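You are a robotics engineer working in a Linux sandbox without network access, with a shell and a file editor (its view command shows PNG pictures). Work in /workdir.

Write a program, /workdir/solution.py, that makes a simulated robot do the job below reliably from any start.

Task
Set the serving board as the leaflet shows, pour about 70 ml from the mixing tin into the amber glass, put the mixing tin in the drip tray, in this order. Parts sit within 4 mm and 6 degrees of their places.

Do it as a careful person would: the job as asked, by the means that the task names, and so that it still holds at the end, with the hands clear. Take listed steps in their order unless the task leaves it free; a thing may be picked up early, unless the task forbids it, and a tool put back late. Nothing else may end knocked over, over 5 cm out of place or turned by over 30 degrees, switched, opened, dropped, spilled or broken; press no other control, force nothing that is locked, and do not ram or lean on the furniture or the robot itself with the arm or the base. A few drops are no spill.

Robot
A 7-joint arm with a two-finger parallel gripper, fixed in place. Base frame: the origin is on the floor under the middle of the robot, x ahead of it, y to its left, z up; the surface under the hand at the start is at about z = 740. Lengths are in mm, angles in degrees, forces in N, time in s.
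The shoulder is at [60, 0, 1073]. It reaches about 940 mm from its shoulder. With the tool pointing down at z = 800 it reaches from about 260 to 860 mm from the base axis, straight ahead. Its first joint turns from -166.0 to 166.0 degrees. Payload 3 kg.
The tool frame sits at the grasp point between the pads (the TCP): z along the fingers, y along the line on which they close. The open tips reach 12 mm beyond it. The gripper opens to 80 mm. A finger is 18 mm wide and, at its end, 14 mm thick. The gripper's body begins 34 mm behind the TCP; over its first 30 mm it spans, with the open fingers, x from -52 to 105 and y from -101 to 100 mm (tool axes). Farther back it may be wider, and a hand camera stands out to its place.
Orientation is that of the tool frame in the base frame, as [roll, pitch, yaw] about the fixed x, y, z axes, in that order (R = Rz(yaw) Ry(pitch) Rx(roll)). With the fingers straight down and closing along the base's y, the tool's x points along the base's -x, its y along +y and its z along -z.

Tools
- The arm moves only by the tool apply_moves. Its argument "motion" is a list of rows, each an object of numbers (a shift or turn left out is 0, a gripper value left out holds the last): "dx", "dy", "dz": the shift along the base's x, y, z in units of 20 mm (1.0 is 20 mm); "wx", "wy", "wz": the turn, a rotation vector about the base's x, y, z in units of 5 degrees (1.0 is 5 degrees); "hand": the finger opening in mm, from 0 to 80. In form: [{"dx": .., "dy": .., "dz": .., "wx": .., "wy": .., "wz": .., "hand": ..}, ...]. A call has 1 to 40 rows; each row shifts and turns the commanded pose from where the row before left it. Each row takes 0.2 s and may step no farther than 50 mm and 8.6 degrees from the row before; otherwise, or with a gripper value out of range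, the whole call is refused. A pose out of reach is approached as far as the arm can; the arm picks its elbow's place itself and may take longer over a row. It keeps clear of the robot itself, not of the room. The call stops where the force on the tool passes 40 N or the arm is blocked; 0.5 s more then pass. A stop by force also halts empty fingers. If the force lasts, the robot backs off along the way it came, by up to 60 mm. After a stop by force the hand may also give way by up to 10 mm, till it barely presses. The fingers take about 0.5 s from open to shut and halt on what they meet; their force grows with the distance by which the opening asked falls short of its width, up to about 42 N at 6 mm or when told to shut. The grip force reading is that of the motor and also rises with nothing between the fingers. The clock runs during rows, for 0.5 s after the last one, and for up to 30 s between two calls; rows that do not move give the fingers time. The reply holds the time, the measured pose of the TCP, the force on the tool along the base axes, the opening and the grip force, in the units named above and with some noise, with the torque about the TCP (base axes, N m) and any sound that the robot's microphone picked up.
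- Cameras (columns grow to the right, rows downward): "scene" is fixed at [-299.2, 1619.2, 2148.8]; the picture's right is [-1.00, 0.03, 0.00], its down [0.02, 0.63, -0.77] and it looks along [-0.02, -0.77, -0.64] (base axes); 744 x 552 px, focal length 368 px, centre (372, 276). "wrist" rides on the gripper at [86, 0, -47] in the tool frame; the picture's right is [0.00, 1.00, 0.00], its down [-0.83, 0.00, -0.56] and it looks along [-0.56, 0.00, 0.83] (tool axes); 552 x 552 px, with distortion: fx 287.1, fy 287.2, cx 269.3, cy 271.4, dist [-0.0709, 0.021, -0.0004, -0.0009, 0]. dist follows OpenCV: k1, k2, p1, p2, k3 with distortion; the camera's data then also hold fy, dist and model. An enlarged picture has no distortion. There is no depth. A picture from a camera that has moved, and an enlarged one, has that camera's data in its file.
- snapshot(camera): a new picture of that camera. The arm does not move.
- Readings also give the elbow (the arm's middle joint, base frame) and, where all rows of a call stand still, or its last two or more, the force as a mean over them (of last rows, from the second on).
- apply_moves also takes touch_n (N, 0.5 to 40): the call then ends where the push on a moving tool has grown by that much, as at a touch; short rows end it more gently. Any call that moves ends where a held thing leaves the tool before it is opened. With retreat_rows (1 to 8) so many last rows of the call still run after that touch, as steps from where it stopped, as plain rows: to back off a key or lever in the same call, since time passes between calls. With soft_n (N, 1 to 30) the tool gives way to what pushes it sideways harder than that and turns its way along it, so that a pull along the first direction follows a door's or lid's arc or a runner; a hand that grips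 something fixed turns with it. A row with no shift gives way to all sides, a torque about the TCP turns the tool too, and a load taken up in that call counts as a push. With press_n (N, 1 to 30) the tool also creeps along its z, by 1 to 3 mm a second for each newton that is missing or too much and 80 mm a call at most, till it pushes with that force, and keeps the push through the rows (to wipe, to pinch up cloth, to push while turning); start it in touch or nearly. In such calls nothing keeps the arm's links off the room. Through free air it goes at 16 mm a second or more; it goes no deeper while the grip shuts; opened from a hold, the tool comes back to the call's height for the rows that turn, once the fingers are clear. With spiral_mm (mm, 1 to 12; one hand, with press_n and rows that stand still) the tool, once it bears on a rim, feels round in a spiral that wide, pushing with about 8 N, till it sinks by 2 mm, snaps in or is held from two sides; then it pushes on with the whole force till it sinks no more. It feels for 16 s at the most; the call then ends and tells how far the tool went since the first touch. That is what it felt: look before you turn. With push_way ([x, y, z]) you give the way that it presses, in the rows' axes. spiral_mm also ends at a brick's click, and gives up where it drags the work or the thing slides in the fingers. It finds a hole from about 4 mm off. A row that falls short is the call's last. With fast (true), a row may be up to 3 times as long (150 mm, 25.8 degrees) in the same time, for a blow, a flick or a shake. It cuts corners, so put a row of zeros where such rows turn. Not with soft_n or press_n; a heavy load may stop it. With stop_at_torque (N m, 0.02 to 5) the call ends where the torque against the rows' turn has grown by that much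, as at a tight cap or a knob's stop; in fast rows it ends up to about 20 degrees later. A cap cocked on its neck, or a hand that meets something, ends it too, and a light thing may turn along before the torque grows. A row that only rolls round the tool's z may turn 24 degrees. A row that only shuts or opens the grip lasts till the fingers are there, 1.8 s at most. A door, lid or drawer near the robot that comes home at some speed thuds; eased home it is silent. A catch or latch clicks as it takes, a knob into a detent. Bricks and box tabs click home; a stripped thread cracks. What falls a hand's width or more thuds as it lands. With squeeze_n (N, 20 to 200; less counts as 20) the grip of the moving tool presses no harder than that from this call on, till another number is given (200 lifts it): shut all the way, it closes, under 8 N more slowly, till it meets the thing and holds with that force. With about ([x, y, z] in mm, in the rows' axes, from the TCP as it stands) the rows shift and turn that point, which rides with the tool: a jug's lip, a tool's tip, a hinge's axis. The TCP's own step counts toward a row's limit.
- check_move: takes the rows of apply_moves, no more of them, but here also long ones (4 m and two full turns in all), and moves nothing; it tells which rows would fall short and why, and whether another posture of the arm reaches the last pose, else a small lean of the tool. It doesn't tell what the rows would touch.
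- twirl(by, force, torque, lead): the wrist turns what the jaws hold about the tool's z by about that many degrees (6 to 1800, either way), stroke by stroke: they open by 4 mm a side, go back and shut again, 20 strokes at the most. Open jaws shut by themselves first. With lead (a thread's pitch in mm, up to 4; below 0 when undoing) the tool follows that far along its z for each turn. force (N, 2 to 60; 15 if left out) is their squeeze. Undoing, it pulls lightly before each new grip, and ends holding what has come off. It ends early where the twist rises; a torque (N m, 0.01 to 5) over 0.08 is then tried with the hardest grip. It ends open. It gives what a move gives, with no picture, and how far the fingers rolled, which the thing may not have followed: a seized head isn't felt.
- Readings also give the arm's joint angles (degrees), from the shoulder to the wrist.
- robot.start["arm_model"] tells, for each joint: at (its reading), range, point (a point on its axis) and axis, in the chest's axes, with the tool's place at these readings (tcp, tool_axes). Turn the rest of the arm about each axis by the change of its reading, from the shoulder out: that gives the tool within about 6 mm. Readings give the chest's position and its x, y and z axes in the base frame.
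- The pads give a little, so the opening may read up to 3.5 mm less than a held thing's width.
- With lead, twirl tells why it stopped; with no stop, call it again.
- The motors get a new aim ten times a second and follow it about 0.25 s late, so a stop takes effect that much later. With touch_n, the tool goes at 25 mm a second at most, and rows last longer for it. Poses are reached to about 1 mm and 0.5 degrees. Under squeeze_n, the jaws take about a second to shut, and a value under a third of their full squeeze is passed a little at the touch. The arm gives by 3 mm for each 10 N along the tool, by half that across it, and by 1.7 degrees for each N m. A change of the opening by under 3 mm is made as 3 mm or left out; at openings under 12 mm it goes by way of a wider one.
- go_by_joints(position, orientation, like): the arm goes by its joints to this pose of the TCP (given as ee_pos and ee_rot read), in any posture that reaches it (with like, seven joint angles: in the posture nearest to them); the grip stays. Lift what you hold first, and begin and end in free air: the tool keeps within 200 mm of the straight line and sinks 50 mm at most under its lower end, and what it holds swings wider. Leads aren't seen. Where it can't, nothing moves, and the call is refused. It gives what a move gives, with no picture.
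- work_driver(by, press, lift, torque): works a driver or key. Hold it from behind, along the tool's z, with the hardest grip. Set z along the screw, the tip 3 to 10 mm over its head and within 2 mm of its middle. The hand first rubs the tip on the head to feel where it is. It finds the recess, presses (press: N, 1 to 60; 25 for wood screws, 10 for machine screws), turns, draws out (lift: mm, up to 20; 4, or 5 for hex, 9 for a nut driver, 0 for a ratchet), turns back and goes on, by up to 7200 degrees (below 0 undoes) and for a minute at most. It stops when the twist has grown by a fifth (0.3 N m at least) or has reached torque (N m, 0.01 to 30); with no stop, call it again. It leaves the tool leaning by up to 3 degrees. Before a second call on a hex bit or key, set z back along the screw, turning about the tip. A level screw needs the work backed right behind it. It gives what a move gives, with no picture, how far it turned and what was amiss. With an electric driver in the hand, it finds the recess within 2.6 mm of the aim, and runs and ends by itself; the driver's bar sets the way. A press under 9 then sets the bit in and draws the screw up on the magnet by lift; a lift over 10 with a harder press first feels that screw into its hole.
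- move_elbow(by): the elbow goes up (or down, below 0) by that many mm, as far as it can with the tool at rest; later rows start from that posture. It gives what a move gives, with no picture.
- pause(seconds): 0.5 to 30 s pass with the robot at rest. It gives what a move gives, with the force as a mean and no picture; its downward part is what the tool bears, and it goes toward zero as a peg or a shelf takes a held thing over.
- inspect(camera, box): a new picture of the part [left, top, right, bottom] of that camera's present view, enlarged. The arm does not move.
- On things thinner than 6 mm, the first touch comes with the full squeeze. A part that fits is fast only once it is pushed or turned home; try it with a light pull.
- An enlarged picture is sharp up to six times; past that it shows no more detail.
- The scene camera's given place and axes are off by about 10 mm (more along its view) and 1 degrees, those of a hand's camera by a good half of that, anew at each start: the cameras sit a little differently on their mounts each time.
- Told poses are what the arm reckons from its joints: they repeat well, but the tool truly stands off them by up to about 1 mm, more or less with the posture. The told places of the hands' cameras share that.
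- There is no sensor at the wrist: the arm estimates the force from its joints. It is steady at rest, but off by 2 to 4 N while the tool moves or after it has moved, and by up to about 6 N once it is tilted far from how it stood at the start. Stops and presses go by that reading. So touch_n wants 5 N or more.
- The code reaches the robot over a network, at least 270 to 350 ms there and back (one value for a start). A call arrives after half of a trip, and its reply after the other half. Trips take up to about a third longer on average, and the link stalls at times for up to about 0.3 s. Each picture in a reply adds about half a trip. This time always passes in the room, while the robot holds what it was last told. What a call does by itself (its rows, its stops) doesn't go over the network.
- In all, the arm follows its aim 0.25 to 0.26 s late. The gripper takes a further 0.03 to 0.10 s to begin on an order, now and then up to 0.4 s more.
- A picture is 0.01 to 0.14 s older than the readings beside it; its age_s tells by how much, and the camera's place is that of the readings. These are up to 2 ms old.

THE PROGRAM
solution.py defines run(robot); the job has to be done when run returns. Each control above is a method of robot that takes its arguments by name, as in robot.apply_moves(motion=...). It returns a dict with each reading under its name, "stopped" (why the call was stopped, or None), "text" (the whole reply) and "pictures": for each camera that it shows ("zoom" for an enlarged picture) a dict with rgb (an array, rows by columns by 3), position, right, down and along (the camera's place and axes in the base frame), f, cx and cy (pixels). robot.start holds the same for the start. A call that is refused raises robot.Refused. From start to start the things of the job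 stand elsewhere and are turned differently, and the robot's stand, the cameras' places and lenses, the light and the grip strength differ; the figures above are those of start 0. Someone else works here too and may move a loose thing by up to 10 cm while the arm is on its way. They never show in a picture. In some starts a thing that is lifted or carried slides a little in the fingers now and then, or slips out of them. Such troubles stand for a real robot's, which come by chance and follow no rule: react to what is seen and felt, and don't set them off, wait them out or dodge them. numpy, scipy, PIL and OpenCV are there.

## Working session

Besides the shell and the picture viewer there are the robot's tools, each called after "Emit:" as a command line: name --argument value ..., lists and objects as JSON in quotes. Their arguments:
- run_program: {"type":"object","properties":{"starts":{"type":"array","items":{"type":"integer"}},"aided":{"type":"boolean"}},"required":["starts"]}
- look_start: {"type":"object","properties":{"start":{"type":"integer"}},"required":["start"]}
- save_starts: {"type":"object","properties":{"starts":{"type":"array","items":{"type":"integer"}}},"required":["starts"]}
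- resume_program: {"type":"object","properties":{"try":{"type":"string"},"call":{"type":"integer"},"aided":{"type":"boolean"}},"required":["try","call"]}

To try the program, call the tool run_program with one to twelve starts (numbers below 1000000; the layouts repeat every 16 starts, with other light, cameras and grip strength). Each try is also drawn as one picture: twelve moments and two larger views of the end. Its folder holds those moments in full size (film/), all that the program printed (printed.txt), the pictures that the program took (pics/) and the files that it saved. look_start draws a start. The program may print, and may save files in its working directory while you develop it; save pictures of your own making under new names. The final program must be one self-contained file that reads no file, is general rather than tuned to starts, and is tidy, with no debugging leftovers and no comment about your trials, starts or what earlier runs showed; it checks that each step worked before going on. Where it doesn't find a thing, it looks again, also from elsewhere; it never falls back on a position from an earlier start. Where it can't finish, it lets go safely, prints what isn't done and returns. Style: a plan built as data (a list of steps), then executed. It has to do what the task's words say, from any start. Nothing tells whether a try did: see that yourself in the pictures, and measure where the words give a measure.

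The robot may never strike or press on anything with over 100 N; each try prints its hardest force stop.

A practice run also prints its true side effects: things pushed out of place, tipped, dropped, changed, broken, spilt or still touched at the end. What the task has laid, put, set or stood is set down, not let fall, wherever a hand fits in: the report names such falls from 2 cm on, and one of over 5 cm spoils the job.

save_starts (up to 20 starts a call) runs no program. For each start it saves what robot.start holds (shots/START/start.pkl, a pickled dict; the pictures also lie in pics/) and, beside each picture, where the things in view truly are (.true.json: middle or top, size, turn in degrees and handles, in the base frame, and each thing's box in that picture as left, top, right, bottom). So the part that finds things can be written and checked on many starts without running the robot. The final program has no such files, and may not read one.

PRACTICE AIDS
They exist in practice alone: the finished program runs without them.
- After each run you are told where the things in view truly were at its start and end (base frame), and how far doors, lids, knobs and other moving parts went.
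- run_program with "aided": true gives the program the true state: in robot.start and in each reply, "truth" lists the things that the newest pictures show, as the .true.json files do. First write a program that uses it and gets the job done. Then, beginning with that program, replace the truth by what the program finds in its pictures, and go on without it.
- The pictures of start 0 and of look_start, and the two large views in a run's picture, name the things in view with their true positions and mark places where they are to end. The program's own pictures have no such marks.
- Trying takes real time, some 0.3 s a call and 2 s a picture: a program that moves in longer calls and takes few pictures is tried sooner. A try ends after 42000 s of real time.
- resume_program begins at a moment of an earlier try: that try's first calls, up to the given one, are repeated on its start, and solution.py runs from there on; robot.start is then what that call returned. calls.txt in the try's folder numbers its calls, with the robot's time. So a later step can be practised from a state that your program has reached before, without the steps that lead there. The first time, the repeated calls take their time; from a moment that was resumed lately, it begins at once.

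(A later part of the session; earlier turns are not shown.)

View /workdir/dev/v.png

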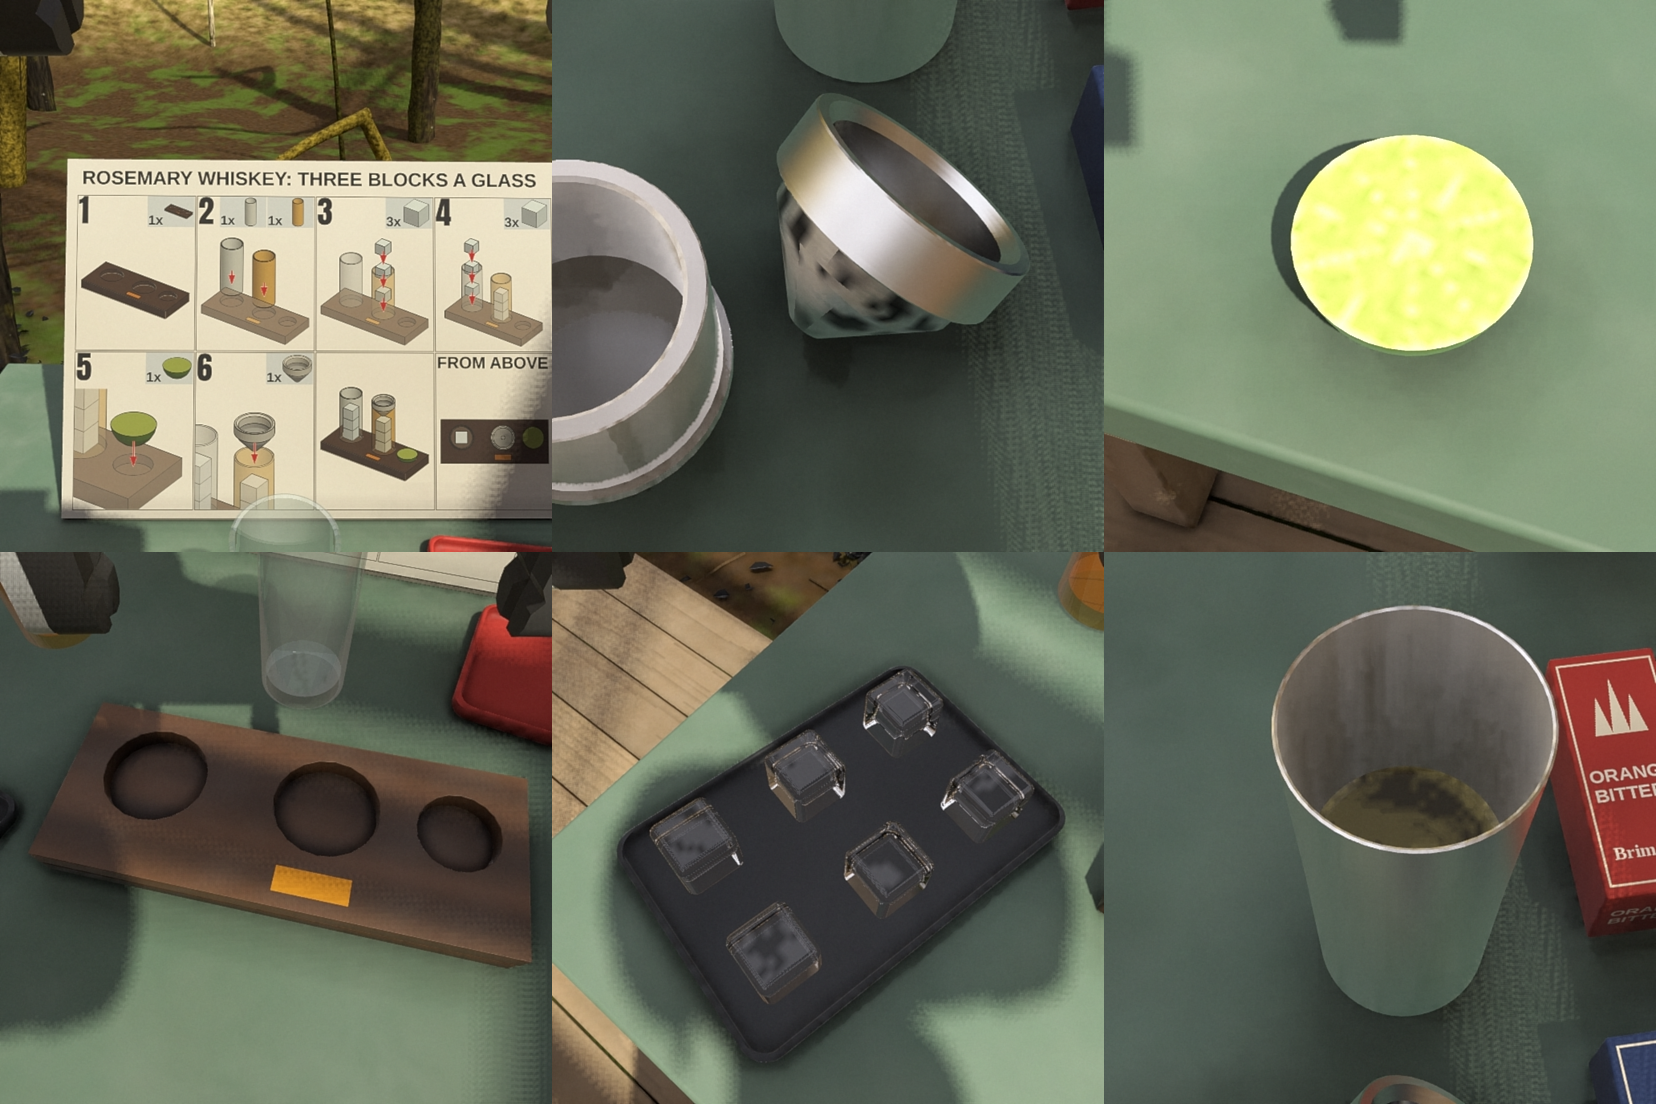

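```bash
cd /workdir; cat > solution.py <<'E'
import numpy as np, time, pickle
from scipy.spatial.transform import Rotation as Ro
from PIL import Image
def campose(eye,az,pitch,roll=0):
    a_,p_=np.radians([az,pitch])
    h=np.array([np.cos(a_),np.sin(a_),0]); a=h*np.sin(p_)+[0,0,-np.cos(p_)]
    right=np.array([-h[1],h[0],0]); down=np.cross(a,right)
    C=np.array([right,down,a]).T
    Ct=np.array([[0,1,0],[-0.827,0,-0.562],[-0.562,0,0.827]]).T
    R=Ro.from_matrix(C@Ct.T).as_matrix()
    return np.array(eye)-R@[85.8,0,-46.6],R
def run(robot):
    log=[]
    def go(p,R):
        try: return robot.go_by_joints(position=list(map(float,p)),orientation=list(map(float,Ro.from_matrix(R).as_euler('xyz',degrees=True))))
        except robot.Refused as e: print('refused',e)
    def snap(n):
        r=robot.snapshot(camera='wrist'); r['tag']=n; log.append(r); return r
    def zoom(n,P,size,cam='wrist'):
        c=log[-1]['pictures']['wrist'] if cam=='wrist' else robot.start['pictures']['scene']
        if cam=='wrist':
            c=[l for l in log if 'wrist' in l['pictures']][-1]['pictures']['wrist']
        d=np.array(P)-c['position']; z=d@c['along']
        u=c['cx']+c['f']*(d@c['right'])/z; v=c['cy']+c['f']*(d@c['down'])/z; w=c['f']*size/z/2
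        r=robot.inspect(camera=cam,box=[int(u-w),int(v-w),int(u+w),int(v+w)]); r['tag']=n; log.append(r)
    def zoom(n,P,size,cam='wrist'):
        c=[l for l in log if 'wrist' in l['pictures']][-1]['pictures']['wrist'] if cam=='wrist' else robot.start['pictures']['scene']
        d=np.array(P)-c['position']; z=d@c['along']
        u=c['cx']+c['f']*(d@c['right'])/z; v=c['cy']+c['f']*(d@c['down'])/z; w=c['f']*size/z/2
        try: r=robot.inspect(camera=cam,box=[int(u-w),int(v-w),int(u+w),int(v+w)]); r['tag']=n; log.append(r)
        except robot.Refused as e: print('refused',e)
    log.append(dict(robot.start,tag='start'))
    for eye,az,p in [([600,180,1250],0,5),([500,180,1250],0,25),([600,0,1200],70,20),([600,380,1200],-60,20),([650,180,1200],150,10),([520,180,1100],20,15),([600,100,1100],100,5)]:
        go(*campose(eye,az,p)); r=snap('cal')
        if az in (70,-60,150) or p==25: zoom('hand',np.array(r['ee_pos'])+[0,0,80],420,'scene')
    go(*campose([640,180,1100],0,55)); snap('leaf')
    for y,z in [(320,930),(175,930),(30,930),(320,800),(175,800),(30,800)]:
        zoom('leaf',[930+(z-740)*0.35,y,z],190)
    for n,P,size,views in [('board',[634,179,764],300,[(0,0,260),(0,40,280)]),('tin',[564,-85,810],170,[(0,0,250),(0,50,280),(30,25,250)]),('soda',[752,201,810],180,[(0,55,280),(0,10,280)]),('amber',[755,392,810],180,[(20,60,280),(20,10,280)]),('lime',[449,139,752],80,[(0,0,200),(90,50,230)]),('strainer',[482,-71,758],90,[(0,0,220),(100,45,230),(50,35,230)]),('tray',[797,37,744],150,[(0,20,260)]),('ice',[530,420,760],240,[(-14,0,260),(-14,30,260)])]:
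        for az,p,d in views:
            a=np.array([np.cos(np.radians(az))*np.sin(np.radians(p)),np.sin(np.radians(az))*np.sin(np.radians(p)),-np.cos(np.radians(p))])
            pose=campose(np.array(P)-a*d,az,p)
            if pose[0][2]<915: print('low',n,pose[0]); continue
            go(pose[0]+[0,0,max(0,1020-pose[0][2])],pose[1])
            if go(*pose): snap(n); zoom(n,P,size)
            go(pose[0]+[0,0,max(0,1020-pose[0][2])],pose[1])
    pickle.dump(log,open('log.pkl','wb'))
E
```

```text
(no output)
```

Emit:
run_program --starts '[0]' --aided true

```text
start 0: the program crashed; ended at 7 s after 4 calls; force stops 0; side effects: none; picture: runs/003_start0/film.png
truly, at the start (base frame, mm): serving board middle [634.0, 179.0, 752.0], turned -86.0 degrees; amber glass middle [755.0, 392.0, 810.0], turned -177.0 degrees; soda glass middle [752.0, 201.0, 810.0], turned -73.0 degrees; ice block middle [478.0, 461.0, 758.0], turned -104.0 degrees; ice block middle [463.0, 403.0, 758.0], turned -104.0 degrees; ice block middle [536.0, 447.0, 758.0], turned -104.0 degrees; ice block middle [522.0, 389.0, 758.0], turned -104.0 degrees; ice block middle [594.0, 433.0, 758.0], turned -104.0 degrees; ice block middle [580.0, 374.0, 758.0], turned -104.0 degrees; cone strainer middle [482.0, -71.0, 758.0], turned 7.0 degrees; garnish lime middle [449.0, 139.0, 752.0], turned 168.0 degrees; mixing tin middle [564.0, -85.0, 803.0], turned 4.0 degrees; serve drips top [797.0, 37.0, 744.0], turned 173.0 degrees
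truly, at the end (base frame, mm): serving board middle [634.0, 179.0, 752.0], turned -86.0 degrees; amber glass middle [755.0, 392.0, 810.0], turned -177.0 degrees; soda glass middle [752.0, 201.0, 810.0], turned -73.0 degrees; ice block middle [478.0, 461.0, 758.0], turned -104.0 degrees; ice block middle [463.0, 403.0, 758.0], turned -104.0 degrees; ice block middle [536.0, 447.0, 758.0], turned -104.0 degrees; ice block middle [522.0, 389.0, 758.0], turned -104.0 degrees; ice block middle [594.0, 433.0, 758.0], turned -104.0 degrees; ice block middle [580.0, 374.0, 758.0], turned -104.0 degrees; cone strainer middle [482.0, -71.0, 758.0], turned 7.0 degrees; garnish lime middle [449.0, 139.0, 752.0], turned 168.0 degrees; mixing tin middle [564.0, -85.0, 803.0], turned 4.0 degrees; serve drips top [797.0, 37.0, 744.0], turned 173.0 degrees
Traceback (most recent call last):
  File "solution.py", line 35, in run
    if az in (70,-60,150) or p==25: zoom('hand',np.array(r['ee_pos'])+[0,0,80],420,'scene')
                                                         ~^^^^^^^^^^
KeyError: 'ee_pos'
```

```bash
cd /workdir; python3 - <<'E'
s=open('solution.py').read()
s=s.replace("""        try: return robot.go_by_joints(position=list(map(float,p)),orientation=list(map(float,Ro.from_matrix(R).as_euler('xyz',degrees=True))))
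""","""        try:
            last[0]=robot.go_by_joints(position=list(map(float,p)),orientation=list(map(float,Ro.from_matrix(R).as_euler('xyz',degrees=True)))); return last[0]
""")
s=s.replace("    log=[]\n","    log=[]; last=[robot.start]\n")
s=s.replace("r=robot.snapshot(camera='wrist'); r['tag']=n;","r=robot.snapshot(camera='wrist'); r={**last[0],**r}; r['tag']=n;")
s=s.replace("int(v+w)]); r['tag']=n;","int(v+w)]); r={**last[0],**r}; r['tag']=n;")
open('solution.py','w').write(s)
E
sed -n 12,24p solution.py
```

```text
def run(robot):
    log=[]; last=[robot.start]
    def go(p,R):
        try:
            last[0]=robot.go_by_joints(position=list(map(float,p)),orientation=list(map(float,Ro.from_matrix(R).as_euler('xyz',degrees=True)))); return last[0]
        except robot.Refused as e: print('refused',e)
    def snap(n):
        r=robot.snapshot(camera='wrist'); r={**last[0],**r}; r['tag']=n; log.append(r); return r
    def zoom(n,P,size,cam='wrist'):
        c=log[-1]['pictures']['wrist'] if cam=='wrist' else robot.start['pictures']['scene']
        if cam=='wrist':
            c=[l for l in log if 'wrist' in l['pictures']][-1]['pictures']['wrist']
        d=np.array(P)-c['position']; z=d@c['along']
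```

Emit:
run_program --starts '[0]' --aided true

```text
start 0: the program ran to its end; ended at 105 s after 82 calls; force stops 0; side effects: none; picture: runs/004_start0/film.png
truly, at the start (base frame, mm): serving board middle [634.0, 179.0, 752.0], turned -86.0 degrees; amber glass middle [755.0, 392.0, 810.0], turned -177.0 degrees; soda glass middle [752.0, 201.0, 810.0], turned -73.0 degrees; ice block middle [478.0, 461.0, 758.0], turned -104.0 degrees; ice block middle [463.0, 403.0, 758.0], turned -104.0 degrees; ice block middle [536.0, 447.0, 758.0], turned -104.0 degrees; ice block middle [522.0, 389.0, 758.0], turned -104.0 degrees; ice block middle [594.0, 433.0, 758.0], turned -104.0 degrees; ice block middle [580.0, 374.0, 758.0], turned -104.0 degrees; cone strainer middle [482.0, -71.0, 758.0], turned 7.0 degrees; garnish lime middle [449.0, 139.0, 752.0], turned 168.0 degrees; mixing tin middle [564.0, -85.0, 803.0], turned 4.0 degrees; serve drips top [797.0, 37.0, 744.0], turned 173.0 degrees
truly, at the end (base frame, mm): serving board middle [634.0, 179.0, 752.0], turned -86.0 degrees; amber glass middle [755.0, 392.0, 810.0], turned -177.0 degrees; soda glass middle [752.0, 201.0, 810.0], turned -73.0 degrees; ice block middle [478.0, 461.0, 758.0], turned -104.0 degrees; ice block middle [463.0, 403.0, 758.0], turned -104.0 degrees; ice block middle [536.0, 447.0, 758.0], turned -104.0 degrees; ice block middle [522.0, 389.0, 758.0], turned -104.0 degrees; ice block middle [594.0, 433.0, 758.0], turned -104.0 degrees; ice block middle [580.0, 374.0, 758.0], turned -104.0 degrees; cone strainer middle [482.0, -71.0, 758.0], turned 7.0 degrees; garnish lime middle [449.0, 139.0, 752.0], turned 168.0 degrees; mixing tin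 middle [564.0, -85.0, 803.0], turned 4.0 degrees; ice tray middle [529.0, 418.0, 744.0], turned -104.0 degrees
refused it found no way there; nothing moved
refused it found no way there; nothing moved
refused it found no way there; nothing moved
refused it found no way there; nothing moved
refused it found no way there; nothing moved
refused it found no way there; nothing moved
low lime [493.77248197 139.         865.23235131]
low lime [449.          58.05684986 878.36569174]
low strainer [526.77248197 -71.         891.23235131]
low strainer [ 494.08967114 -139.56393212  890.93949251]
low strainer [ 452.76651349 -105.83911257  901.00951404]
```

```bash
cd /workdir; python3 - <<'E'
import pickle,numpy as np
from PIL import Image
log=pickle.load(open('runs/004_start0/log.pkl','rb'))
Z=[]
for i,r in enumerate(log):
    for c,p in r['pictures'].items():
        print(i,r['tag'],c,r['ee_pos'],r['ee_rot'],p['rgb'].shape,round(p['f']))
        if c=='zoom': Z.append((r['tag'],p['rgb']))
def mont(ims,fn,cols):
    h=max(i.shape[0] for i in ims);w=max(i.shape[1] for i in ims)
    M=np.zeros((h*((len(ims)+cols-1)//cols),w*cols,3),np.uint8)
    for k,i in enumerate(ims): M[k//cols*h:k//cols*h+i.shape[0],k%cols*w:k%cols*w+i.shape[1]]=i
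    Image.fromarray(M).save(fn)
mont([z for t,z in Z if t=='hand'],'dev/v1.png',2)
mont([z[::-1,::-1] for t,z in Z if t=='leaf'],'dev/v2.png',3)
mont([z[::-1,::-1] for t,z in Z if t not in('leaf','hand')],'dev/v3.png',4)
E
```

```text
0 start scene [510.2, -20.7, 1235.7] [180.0, 0.0, -180.0] (552, 744, 3) 368
0 start wrist [510.2, -20.7, 1235.7] [180.0, 0.0, -180.0] (552, 552, 3) 287
1 cal wrist [651.9, 179.8, 1167.7] [-180.0, -29.0, 179.9] (552, 552, 3) 287
2 cal wrist [577.0, 179.7, 1190.6] [-179.9, -9.3, -179.8] (552, 552, 3) 287
3 hand zoom [577.0, 179.7, 1190.6] [-179.9, -9.3, -179.8] (552, 744, 3) 2186
4 cal wrist [624.6, 67.4, 1133.3] [180.0, -14.3, -109.8] (552, 552, 3) 287
5 hand zoom [624.6, 67.4, 1133.3] [180.0, -14.3, -109.8] (552, 744, 3) 2336
6 cal wrist [636.1, 317.9, 1134.2] [-179.9, -14.1, 120.2] (552, 552, 3) 287
7 hand zoom [636.1, 317.9, 1134.2] [-179.9, -14.1, 120.2] (552, 744, 3) 2074
8 cal wrist [598.8, 209.8, 1122.7] [179.9, -24.4, -29.9] (552, 552, 3) 287
9 hand zoom [598.8, 209.8, 1122.7] [179.9, -24.4, -29.9] (552, 744, 3) 2209
10 cal wrist [582.3, 202.2, 1027.8] [-180.0, -19.1, -159.9] (552, 552, 3) 287
11 cal wrist [591.1, 151.7, 1018.1] [-179.7, -29.2, -79.8] (552, 552, 3) 287
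12 leaf wrist [737.3, 180.3, 1086.3] [179.9, 21.0, 179.9] (552, 552, 3) 287
13 leaf zoom [737.3, 180.3, 1086.3] [179.9, 21.0, 179.9] (552, 552, 3) 1083
14 leaf zoom [737.3, 180.3, 1086.3] [179.9, 21.0, 179.9] (552, 552, 3) 1114
15 leaf zoom [737.3, 180.3, 1086.3] [179.9, 21.0, 179.9] (552, 552, 3) 1084
16 leaf zoom [737.3, 180.3, 1086.3] [179.9, 21.0, 179.9] (552, 552, 3) 1192
17 leaf zoom [737.3, 180.3, 1086.3] [179.9, 21.0, 179.9] (552, 552, 3) 1222
18 leaf zoom [737.3, 180.3, 1086.3] [179.9, 21.0, 179.9] (552, 552, 3) 1194
19 board wrist [678.1, 178.7, 937.8] [-179.9, -34.3, -180.0] (552, 552, 3) 287
20 board zoom [678.1, 178.7, 937.8] [-179.9, -34.3, -180.0] (552, 552, 3) 458
21 board wrist [544.6, 178.8, 940.9] [179.8, 5.7, 179.8] (552, 552, 3) 287
22 board zoom [544.6, 178.8, 940.9] [179.8, 5.7, 179.8] (552, 552, 3) 496
23 tin wrist [608.6, -85.0, 973.1] [179.9, -34.1, 179.9] (552, 552, 3) 287
24 tin zoom [608.6, -85.0, 973.1] [179.9, -34.1, 179.9] (552, 552, 3) 800
25 tin wrist [444.9, -84.9, 968.2] [-179.8, 16.0, -179.8] (552, 552, 3) 287
26 tin zoom [444.9, -84.9, 968.2] [-179.8, 16.0, -179.8] (552, 552, 3) 894
27 tin wrist [539.6, -99.4, 976.7] [179.9, -9.1, -150.0] (552, 552, 3) 287
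28 tin zoom [539.6, -99.4, 976.7] [179.9, -9.1, -150.0] (552, 552, 3) 796
29 soda wrist [619.4, 201.1, 957.3] [-179.8, 20.9, -179.7] (552, 552, 3) 287
30 soda zoom [619.4, 201.1, 957.3] [-179.8, 20.9, -179.7] (552, 552, 3) 844
31 amber wrist [619.6, 342.3, 945.3] [-180.0, 25.8, -160.1] (552, 552, 3) 287
32 amber zoom [619.6, 342.3, 945.3] [-180.0, 25.8, -160.1] (552, 552, 3) 844
33 tray wrist [779.7, 37.5, 922.1] [179.9, -14.2, -179.9] (552, 552, 3) 287
34 tray zoom [779.7, 37.5, 922.1] [179.9, -14.2, -179.9] (552, 552, 3) 944
35 ice wrist [573.9, 409.4, 933.4] [179.7, -34.0, 166.3] (552, 552, 3) 287
36 ice zoom [573.9, 409.4, 933.4] [179.7, -34.0, 166.3] (552, 552, 3) 581
37 ice wrist [483.8, 431.7, 931.5] [-179.9, -4.2, 165.9] (552, 552, 3) 287
38 ice zoom [483.8, 431.7, 931.5] [-179.9, -4.2, 165.9] (552, 552, 3) 579
```

View /workdir/dev/v1.png

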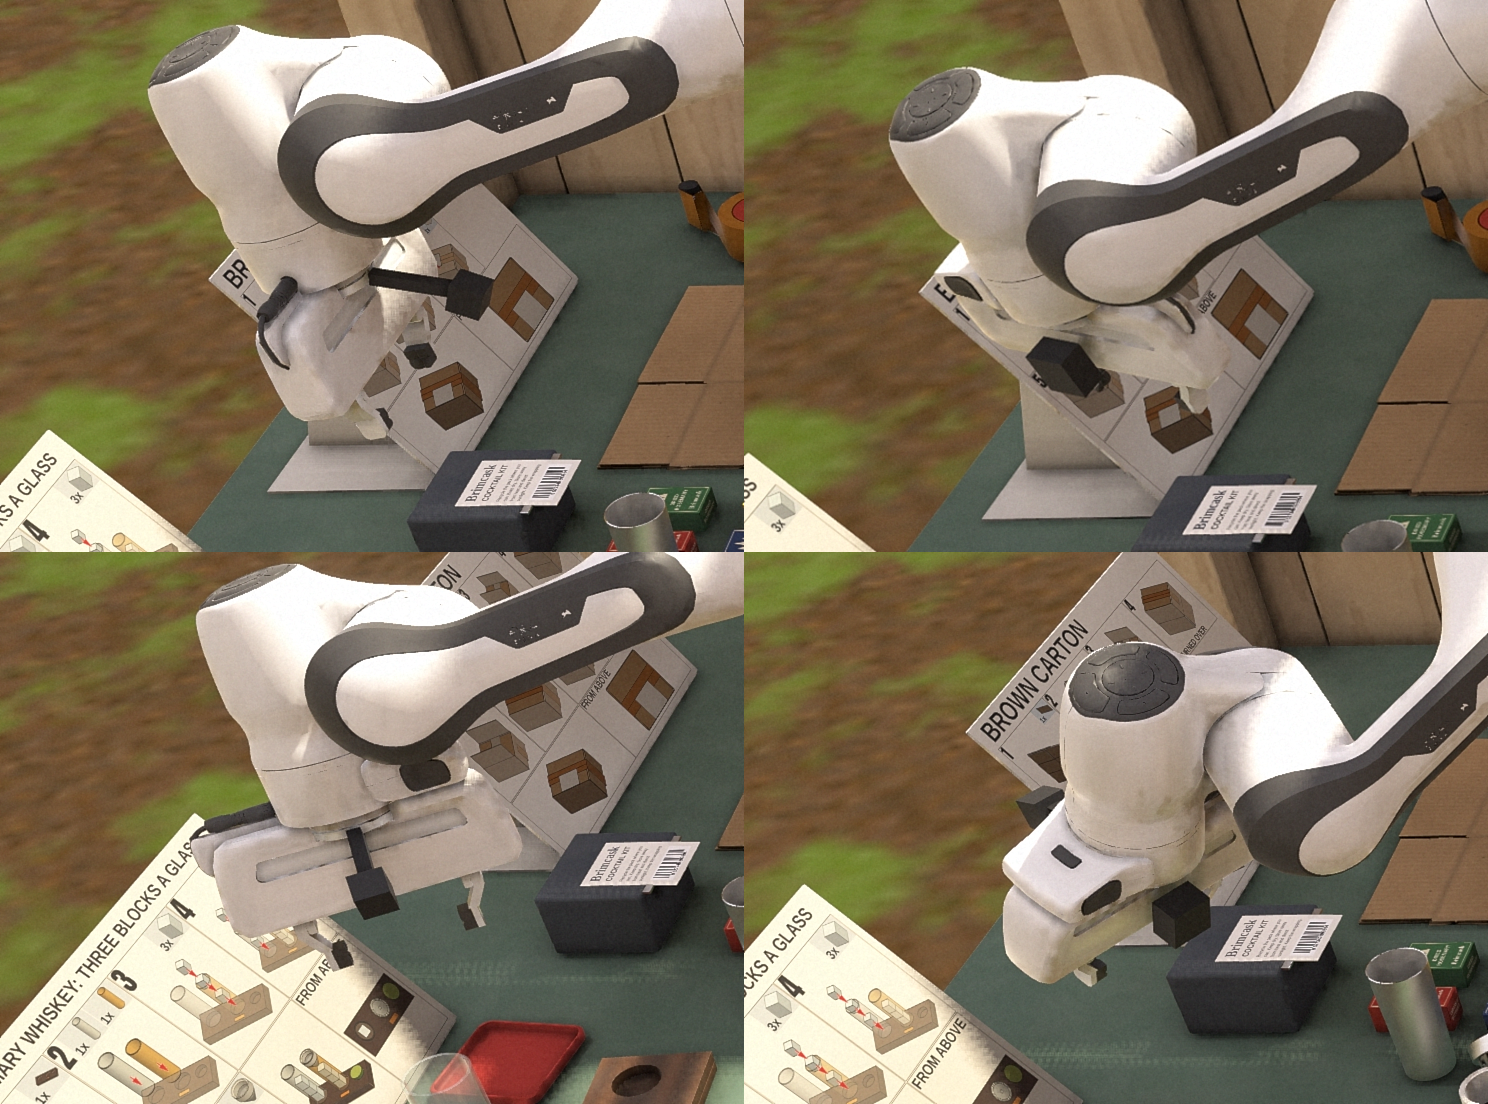

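View /workdir/dev/v2.png

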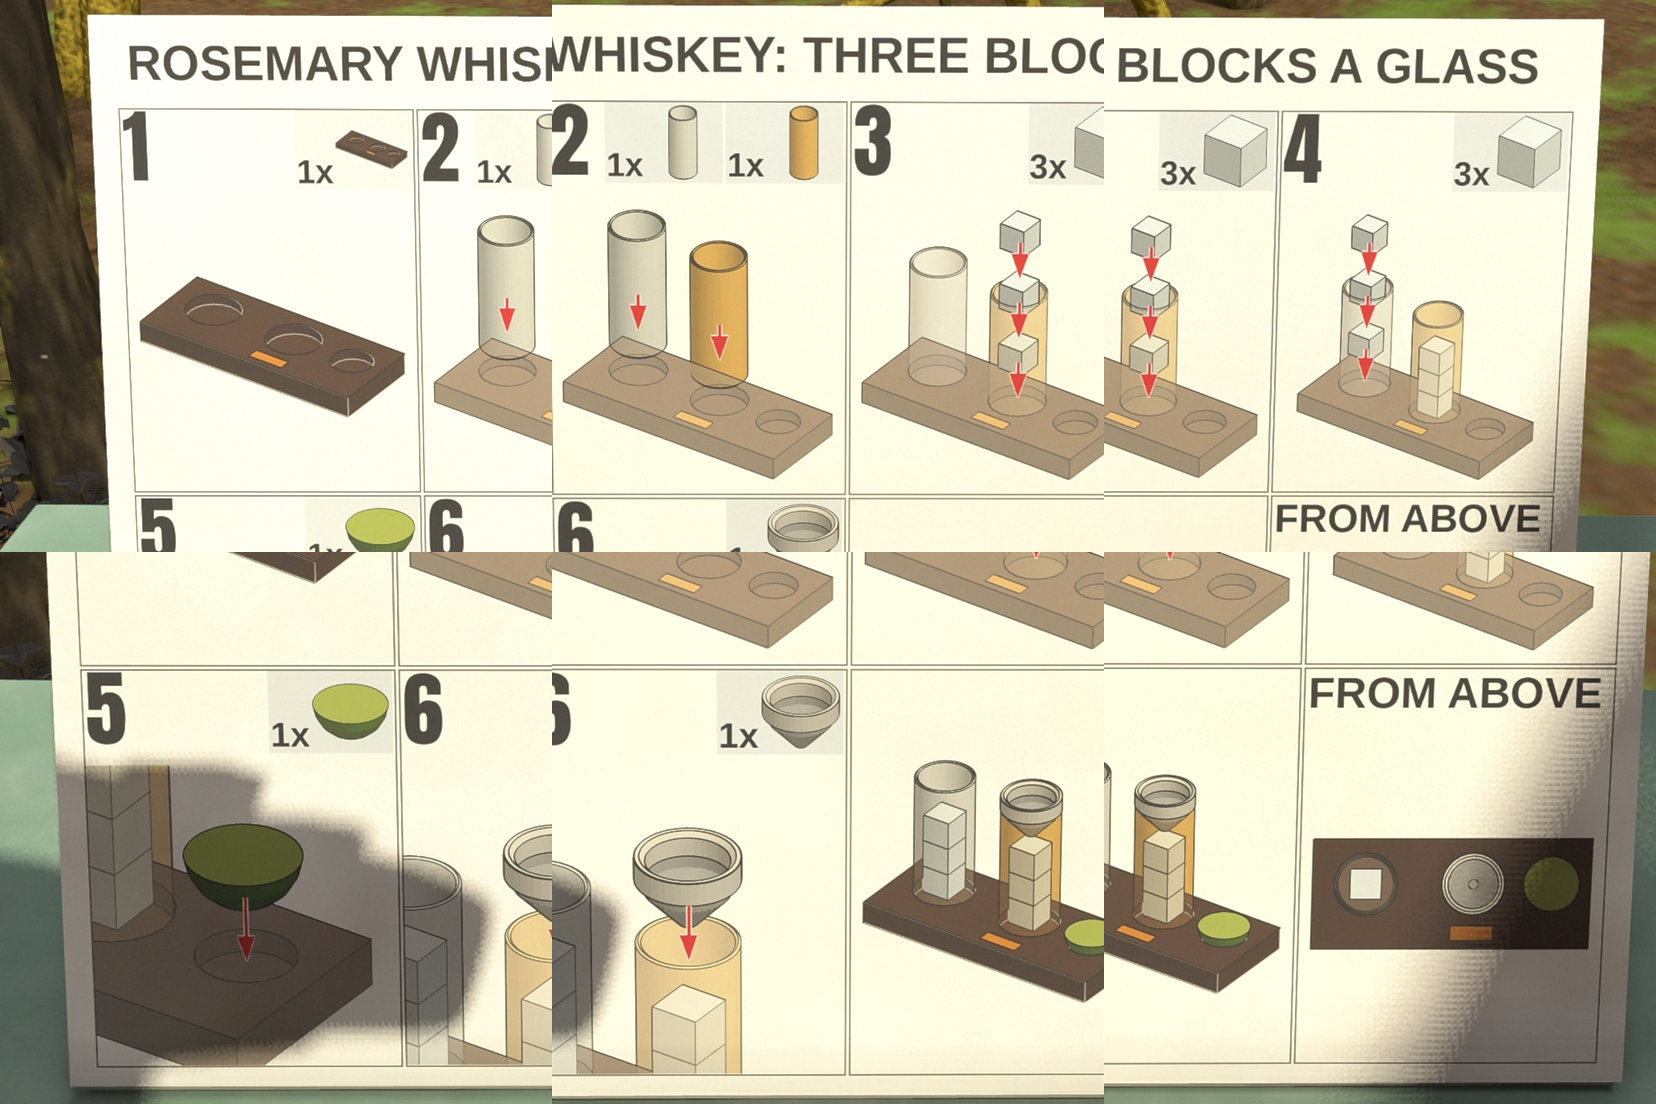

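View /workdir/dev/v3.png

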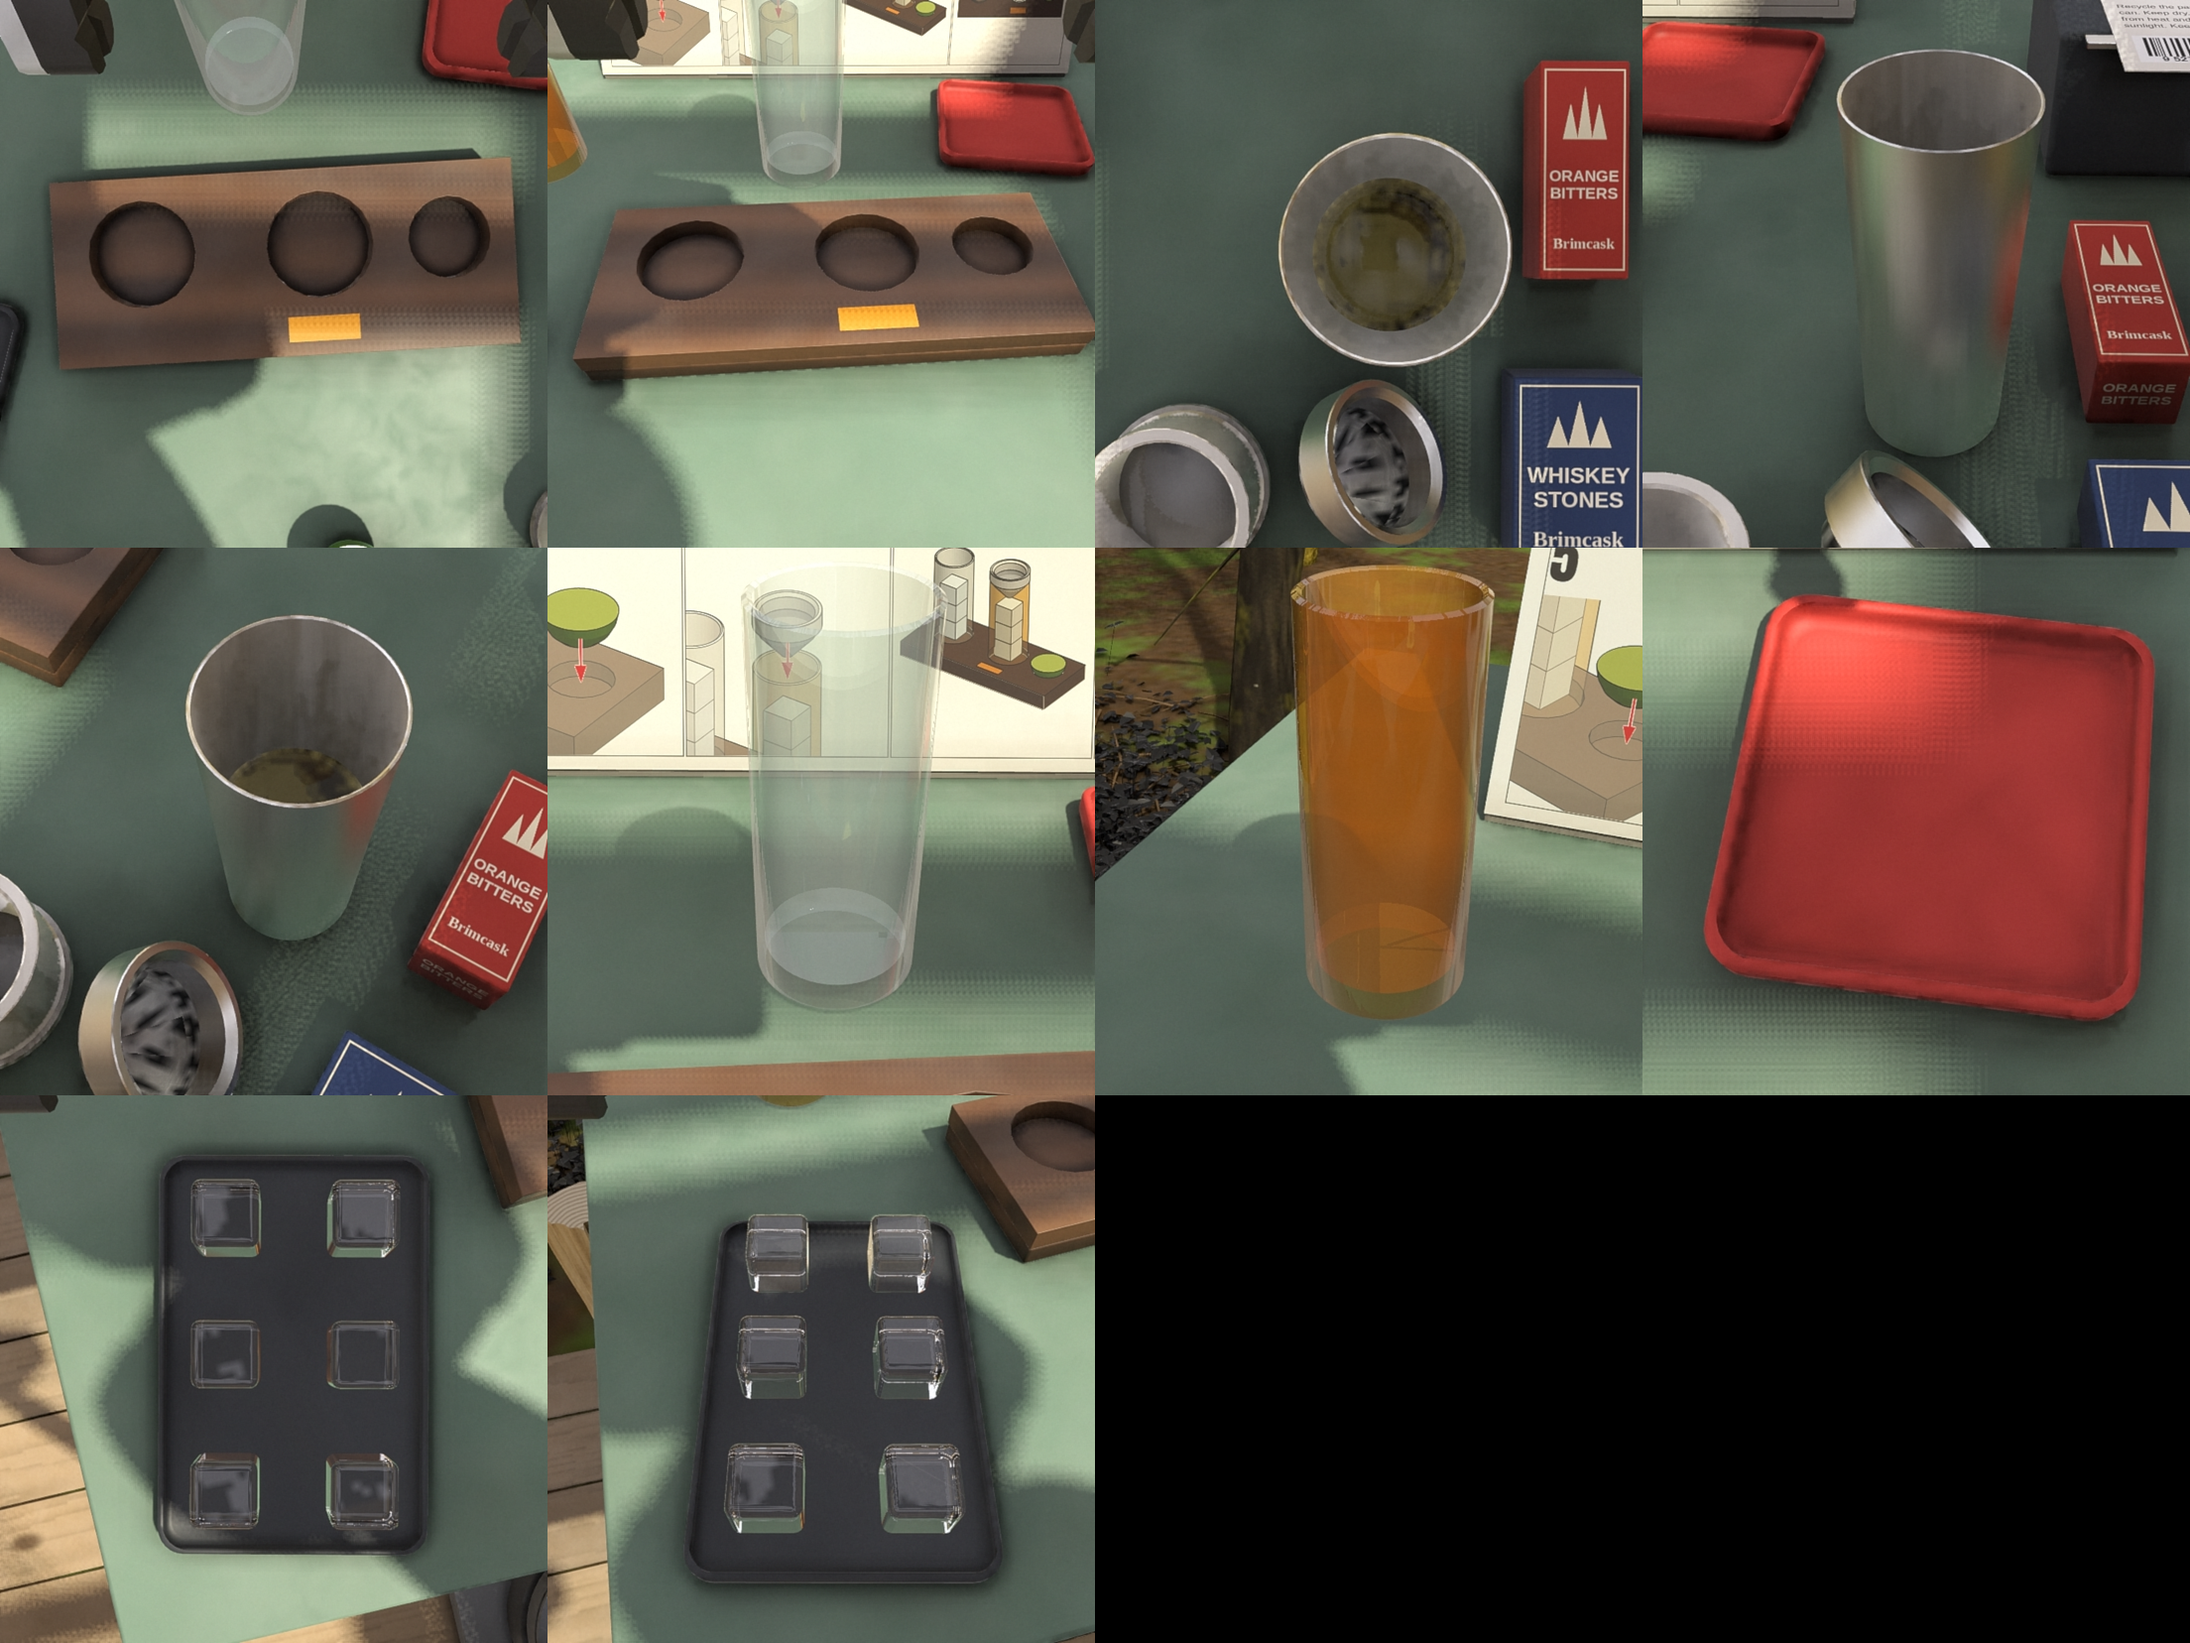

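```bash
cd /workdir; cat > dev/cal0.py <<'E'
import pickle,numpy as np,cv2,time,itertools,sys
from scipy.spatial.transform import Rotation as Ro
from scipy.optimize import least_squares
np.set_printoptions(precision=3,suppress=True,linewidth=200)
class View:
    def __init__(s,p):
        s.rgb=p['rgb']; s.c0=np.array(p['position'],float)
        s.R0=Ro.from_matrix(np.array([p['right'],p['down'],p['along']]).T).as_matrix()
        s.K=np.array([[p['f'],0,p['cx']],[0,p.get('fy',p['f']),p['cy']],[0,0,1.]])
        s.dist=np.array(p.get('dist',np.zeros(5)),float); s.set(np.zeros(6))
    def set(s,x):
        s.R=s.R0@Ro.from_rotvec(np.radians(x[3:6])).as_matrix(); s.c=s.c0+s.R0@x[:3]
    def proj(s,P):
        d=(np.asarray(P,float)-s.c)@s.R; x=d[...,0]/d[...,2]; y=d[...,1]/d[...,2]; r=x*x+y*y
        k1,k2,p1,p2,k3=s.dist; g=1+r*(k1+r*(k2+r*k3))
        return np.stack([s.K[0,0]*(x*g+2*p1*x*y+p2*(r+2*x*x))+s.K[0,2],s.K[1,1]*(y*g+p1*(r+2*y*y)+2*p2*x*y)+s.K[1,2]],-1)+OFF
    def norm(s,uv):
        n=cv2.undistortPointsIter(np.asarray(uv,float).reshape(-1,1,2)-OFF,s.K,s.dist,None,None,(3,30,1e-9))[:,0]
        return np.c_[n,np.ones(len(n))]
    def rect(s,ctr,half,res,yaw=0):
        a=np.arange(-half[0],half[0]+1e-6,res);b=np.arange(-half[1],half[1]+1e-6,res); c,sn=np.cos(np.radians(yaw)),np.sin(np.radians(yaw))
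        P=np.array(ctr)+a[None,:,None]*[c,sn,0]+b[::-1,None,None]*[-sn,c,0]
        uv=s.proj(P).astype(np.float32); return cv2.remap(s.rgb,uv[...,0],uv[...,1],cv2.INTER_CUBIC)
OFF=-0.5
def calib(V,verbose=True):
    sift=cv2.SIFT_create(contrastThreshold=0.02,enable_precise_upscale=True); F=[]
    for v in V:
        k,d=sift.detectAndCompute(cv2.cvtColor(v.rgb,cv2.COLOR_RGB2GRAY),None)
        F.append((v.norm([p.pt for p in k]),d))
    M=[]
    for i,j in itertools.combinations(range(len(V)),2):
        m=[(a.queryIdx,a.trainIdx) for a,b in cv2.BFMatcher().knnMatch(F[i][1],F[j][1],k=2) if a.distance<0.75*b.distance]
        if len(m)<10: continue
        m=np.array(m); a,b=F[i][0][m[:,0]],F[j][0][m[:,1]]
        k=np.linalg.norm(a-b,axis=1)>0.02
        M.append((i,j,a[k],b[k]))
    def res(x):
        for v in V: v.set(x)
        out=[]
        for i,j,a,b in M:
            t=V[j].c-V[i].c; A=a@V[i].R.T; B=b@V[j].R.T
            la=np.cross(t,B)@V[i].R; lb=np.cross(t,A)@V[j].R
            out.append((la*a).sum(1)/np.sqrt((la[:,:2]**2).sum(1)+(lb[:,:2]**2).sum(1))*287)
        return np.concatenate(out)
    x=np.zeros(6)
    for sc in (4,1.5,0.5):
        x=least_squares(res,x,loss='cauchy',f_scale=sc).x
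        r=res(x)
    if verbose: print(x,len(r),np.median(abs(r)),(abs(r)<1).mean())
    return x
if __name__=='__main__':
    log=pickle.load(open('runs/004_start0/log.pkl','rb'))
    for r in log:
        if 'wrist' in r['pictures']:
            v=View(r['pictures']['wrist']);R=Ro.from_euler('xyz',r['ee_rot'],degrees=True).as_matrix()
            print(r['tag'],R.T@(v.c0-r['ee_pos']),R.T@v.R0[:,2])
    for OFF in (0,-0.5):
      for tags in (['cal'],['cal','start','leaf','board','tin','soda','amber','tray','ice']):
        V=[View(r['pictures']['wrist']) for r in log if r['tag'] in tags and 'wrist' in r['pictures']]
        t=time.time();x=calib(V);print(time.time()-t)
E
python3 dev/cal0.py
```

```text
start [ 85.8  -0.4 -46.5] [-0.563 -0.002  0.827]
cal [ 84.972  -0.39  -46.654] [-0.562 -0.001  0.827]
cal [ 85.538  -0.113 -46.488] [-0.563 -0.002  0.826]
cal [ 86.142   0.119 -46.463] [-0.562 -0.002  0.827]
cal [ 85.385  -0.245 -46.499] [-0.564  0.     0.826]
cal [ 85.487   0.604 -46.431] [-0.562  0.     0.827]
cal [ 85.804  -0.455 -46.165] [-0.563 -0.002  0.826]
cal [ 85.591   0.395 -46.334] [-0.562 -0.     0.827]
leaf [ 86.307  -0.488 -46.949] [-0.563  0.001  0.826]
board [ 84.121   0.219 -46.479] [-0.564 -0.001  0.826]
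board [ 86.287  -0.353 -46.702] [-0.563 -0.001  0.827]
tin [ 85.538  -0.396 -46.79 ] [-0.565 -0.002  0.825]
tin [ 86.096  -0.63  -46.948] [-0.563 -0.     0.826]
tin [ 85.868  -0.38  -46.708] [-0.563 -0.002  0.826]
soda [ 86.155  -0.255 -47.136] [-0.563 -0.001  0.827]
amber [ 87.112   0.062 -46.999] [-0.562 -0.001  0.827]
tray [ 85.653  -0.394 -46.614] [-0.563 -0.001  0.826]
ice [ 85.054  -0.368 -46.85 ] [-0.563 -0.001  0.827]
ice [ 85.946  -0.028 -46.731] [-0.563 -0.001  0.826]
[ 6.48  -5.111  6.291  0.191  0.029 -0.323] 2795 0.752922224598303 0.5391771019677997
1.1136744022369385
[ 5.699 -4.727  5.516  0.198  0.112 -0.471] 15114 1.7875619105760086 0.4649331745401614
6.143438339233398
[ 5.975 -5.464  5.813  0.227  0.001 -0.365] 2795 0.7693462633542307 0.5416815742397137
1.0792062282562256
[ 5.319 -4.969  5.501  0.253  0.068 -0.462] 15114 1.788495884091559 0.4644700277888051
6.166067838668823
```

```bash
cd /workdir; cat > dev/cal1.py <<'E'
import sys; sys.path.insert(0,'dev')
import cal0; from cal0 import *
log=pickle.load(open('runs/004_start0/log.pkl','rb'))
V=[View(r['pictures']['wrist']) for r in log if 'wrist' in r['pictures']]
cal0.OFF=0
sift=cv2.SIFT_create(contrastThreshold=0.02,enable_precise_upscale=True); F=[]
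for v in V:
    k,d=sift.detectAndCompute(cv2.cvtColor(v.rgb,cv2.COLOR_RGB2GRAY),None)
    F.append((np.array([p.pt for p in k]),d))
M=[]
x0=np.array([5.7,-4.7,5.5,.2,.1,-.47])
for v in V: v.set(x0)
def ep(i,j,a,b):
    t=V[j].c-V[i].c; A=a@V[i].R.T; B=b@V[j].R.T
    la=np.cross(t,B)@V[i].R; lb=np.cross(t,A)@V[j].R
    return (la*a).sum(1)/np.sqrt((la[:,:2]**2).sum(1)+(lb[:,:2]**2).sum(1))*287
for i,j in itertools.combinations(range(len(V)),2):
    m=np.array([(a.queryIdx,a.trainIdx) for a,b in cv2.BFMatcher().knnMatch(F[i][1],F[j][1],k=2) if a.distance<0.75*b.distance])
    a,b=F[i][0][m[:,0]],F[j][0][m[:,1]]
    k=(np.linalg.norm(a-b,axis=1)>5)&(abs(ep(i,j,V[i].norm(a),V[j].norm(b)))<2)
    if k.sum()>15: M.append((i,j,a[k],b[k]))
print(len(M),sum(len(m[2]) for m in M))
K0=V[0].K.copy(); d0=V[0].dist.copy()
def res(x,mode):
    for n,v in enumerate(V):
        v.set(x[:6]+(x[10+6*n:16+6*n] if mode>=2 else 0))
        if mode in(1,3): v.K=K0+[[x[6],0,x[7]],[0,x[6],x[8]],[0,0,0]]; v.dist=d0+[x[9]*.01,0,0,0,0]
    out=[ep(i,j,V[i].norm(a),V[j].norm(b)) for i,j,a,b in M]
    if mode>=2: out.append((x[10:].reshape(-1,6)/[.5,.5,.5,.05,.05,.05]).ravel()*.25)
    return np.concatenate(out)
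for mode in (0,1,2,3):
    for v in V: v.K=K0.copy(); v.dist=d0.copy()
    x=np.r_[x0,np.zeros(4+(6*len(V) if mode>=2 else 0))]
    s=least_squares(res,x,args=(mode,),loss='soft_l1',f_scale=.4,max_nfev=8)
    print(mode,s.x[:10],np.median(abs(s.fun)))
    if mode>=2: print(s.x[10:].reshape(-1,6).std(0))
E
python3 dev/cal1.py
```

```text
121 7348
0 [ 5.677 -4.801  5.574  0.192  0.114 -0.474  0.     0.     0.     0.   ] 0.24006106487359655
1 [ 5.345 -4.997  4.986  0.227  0.048 -0.464  0.406 -0.607 -0.35   0.016] 0.2267178475377602
2 [ 5.839 -4.787  5.487  0.208  0.101 -0.487 -3.046  0.414 -8.073  1.878] 0.183207772939133
[0.298 0.283 0.236 0.036 0.028 0.027]
3 [ 5.533 -4.827  5.076  0.225  0.064 -0.492  0.445 -0.418 -0.105  0.013] 0.18081860650642723
[0.279 0.255 0.24  0.03  0.021 0.03 ]
```

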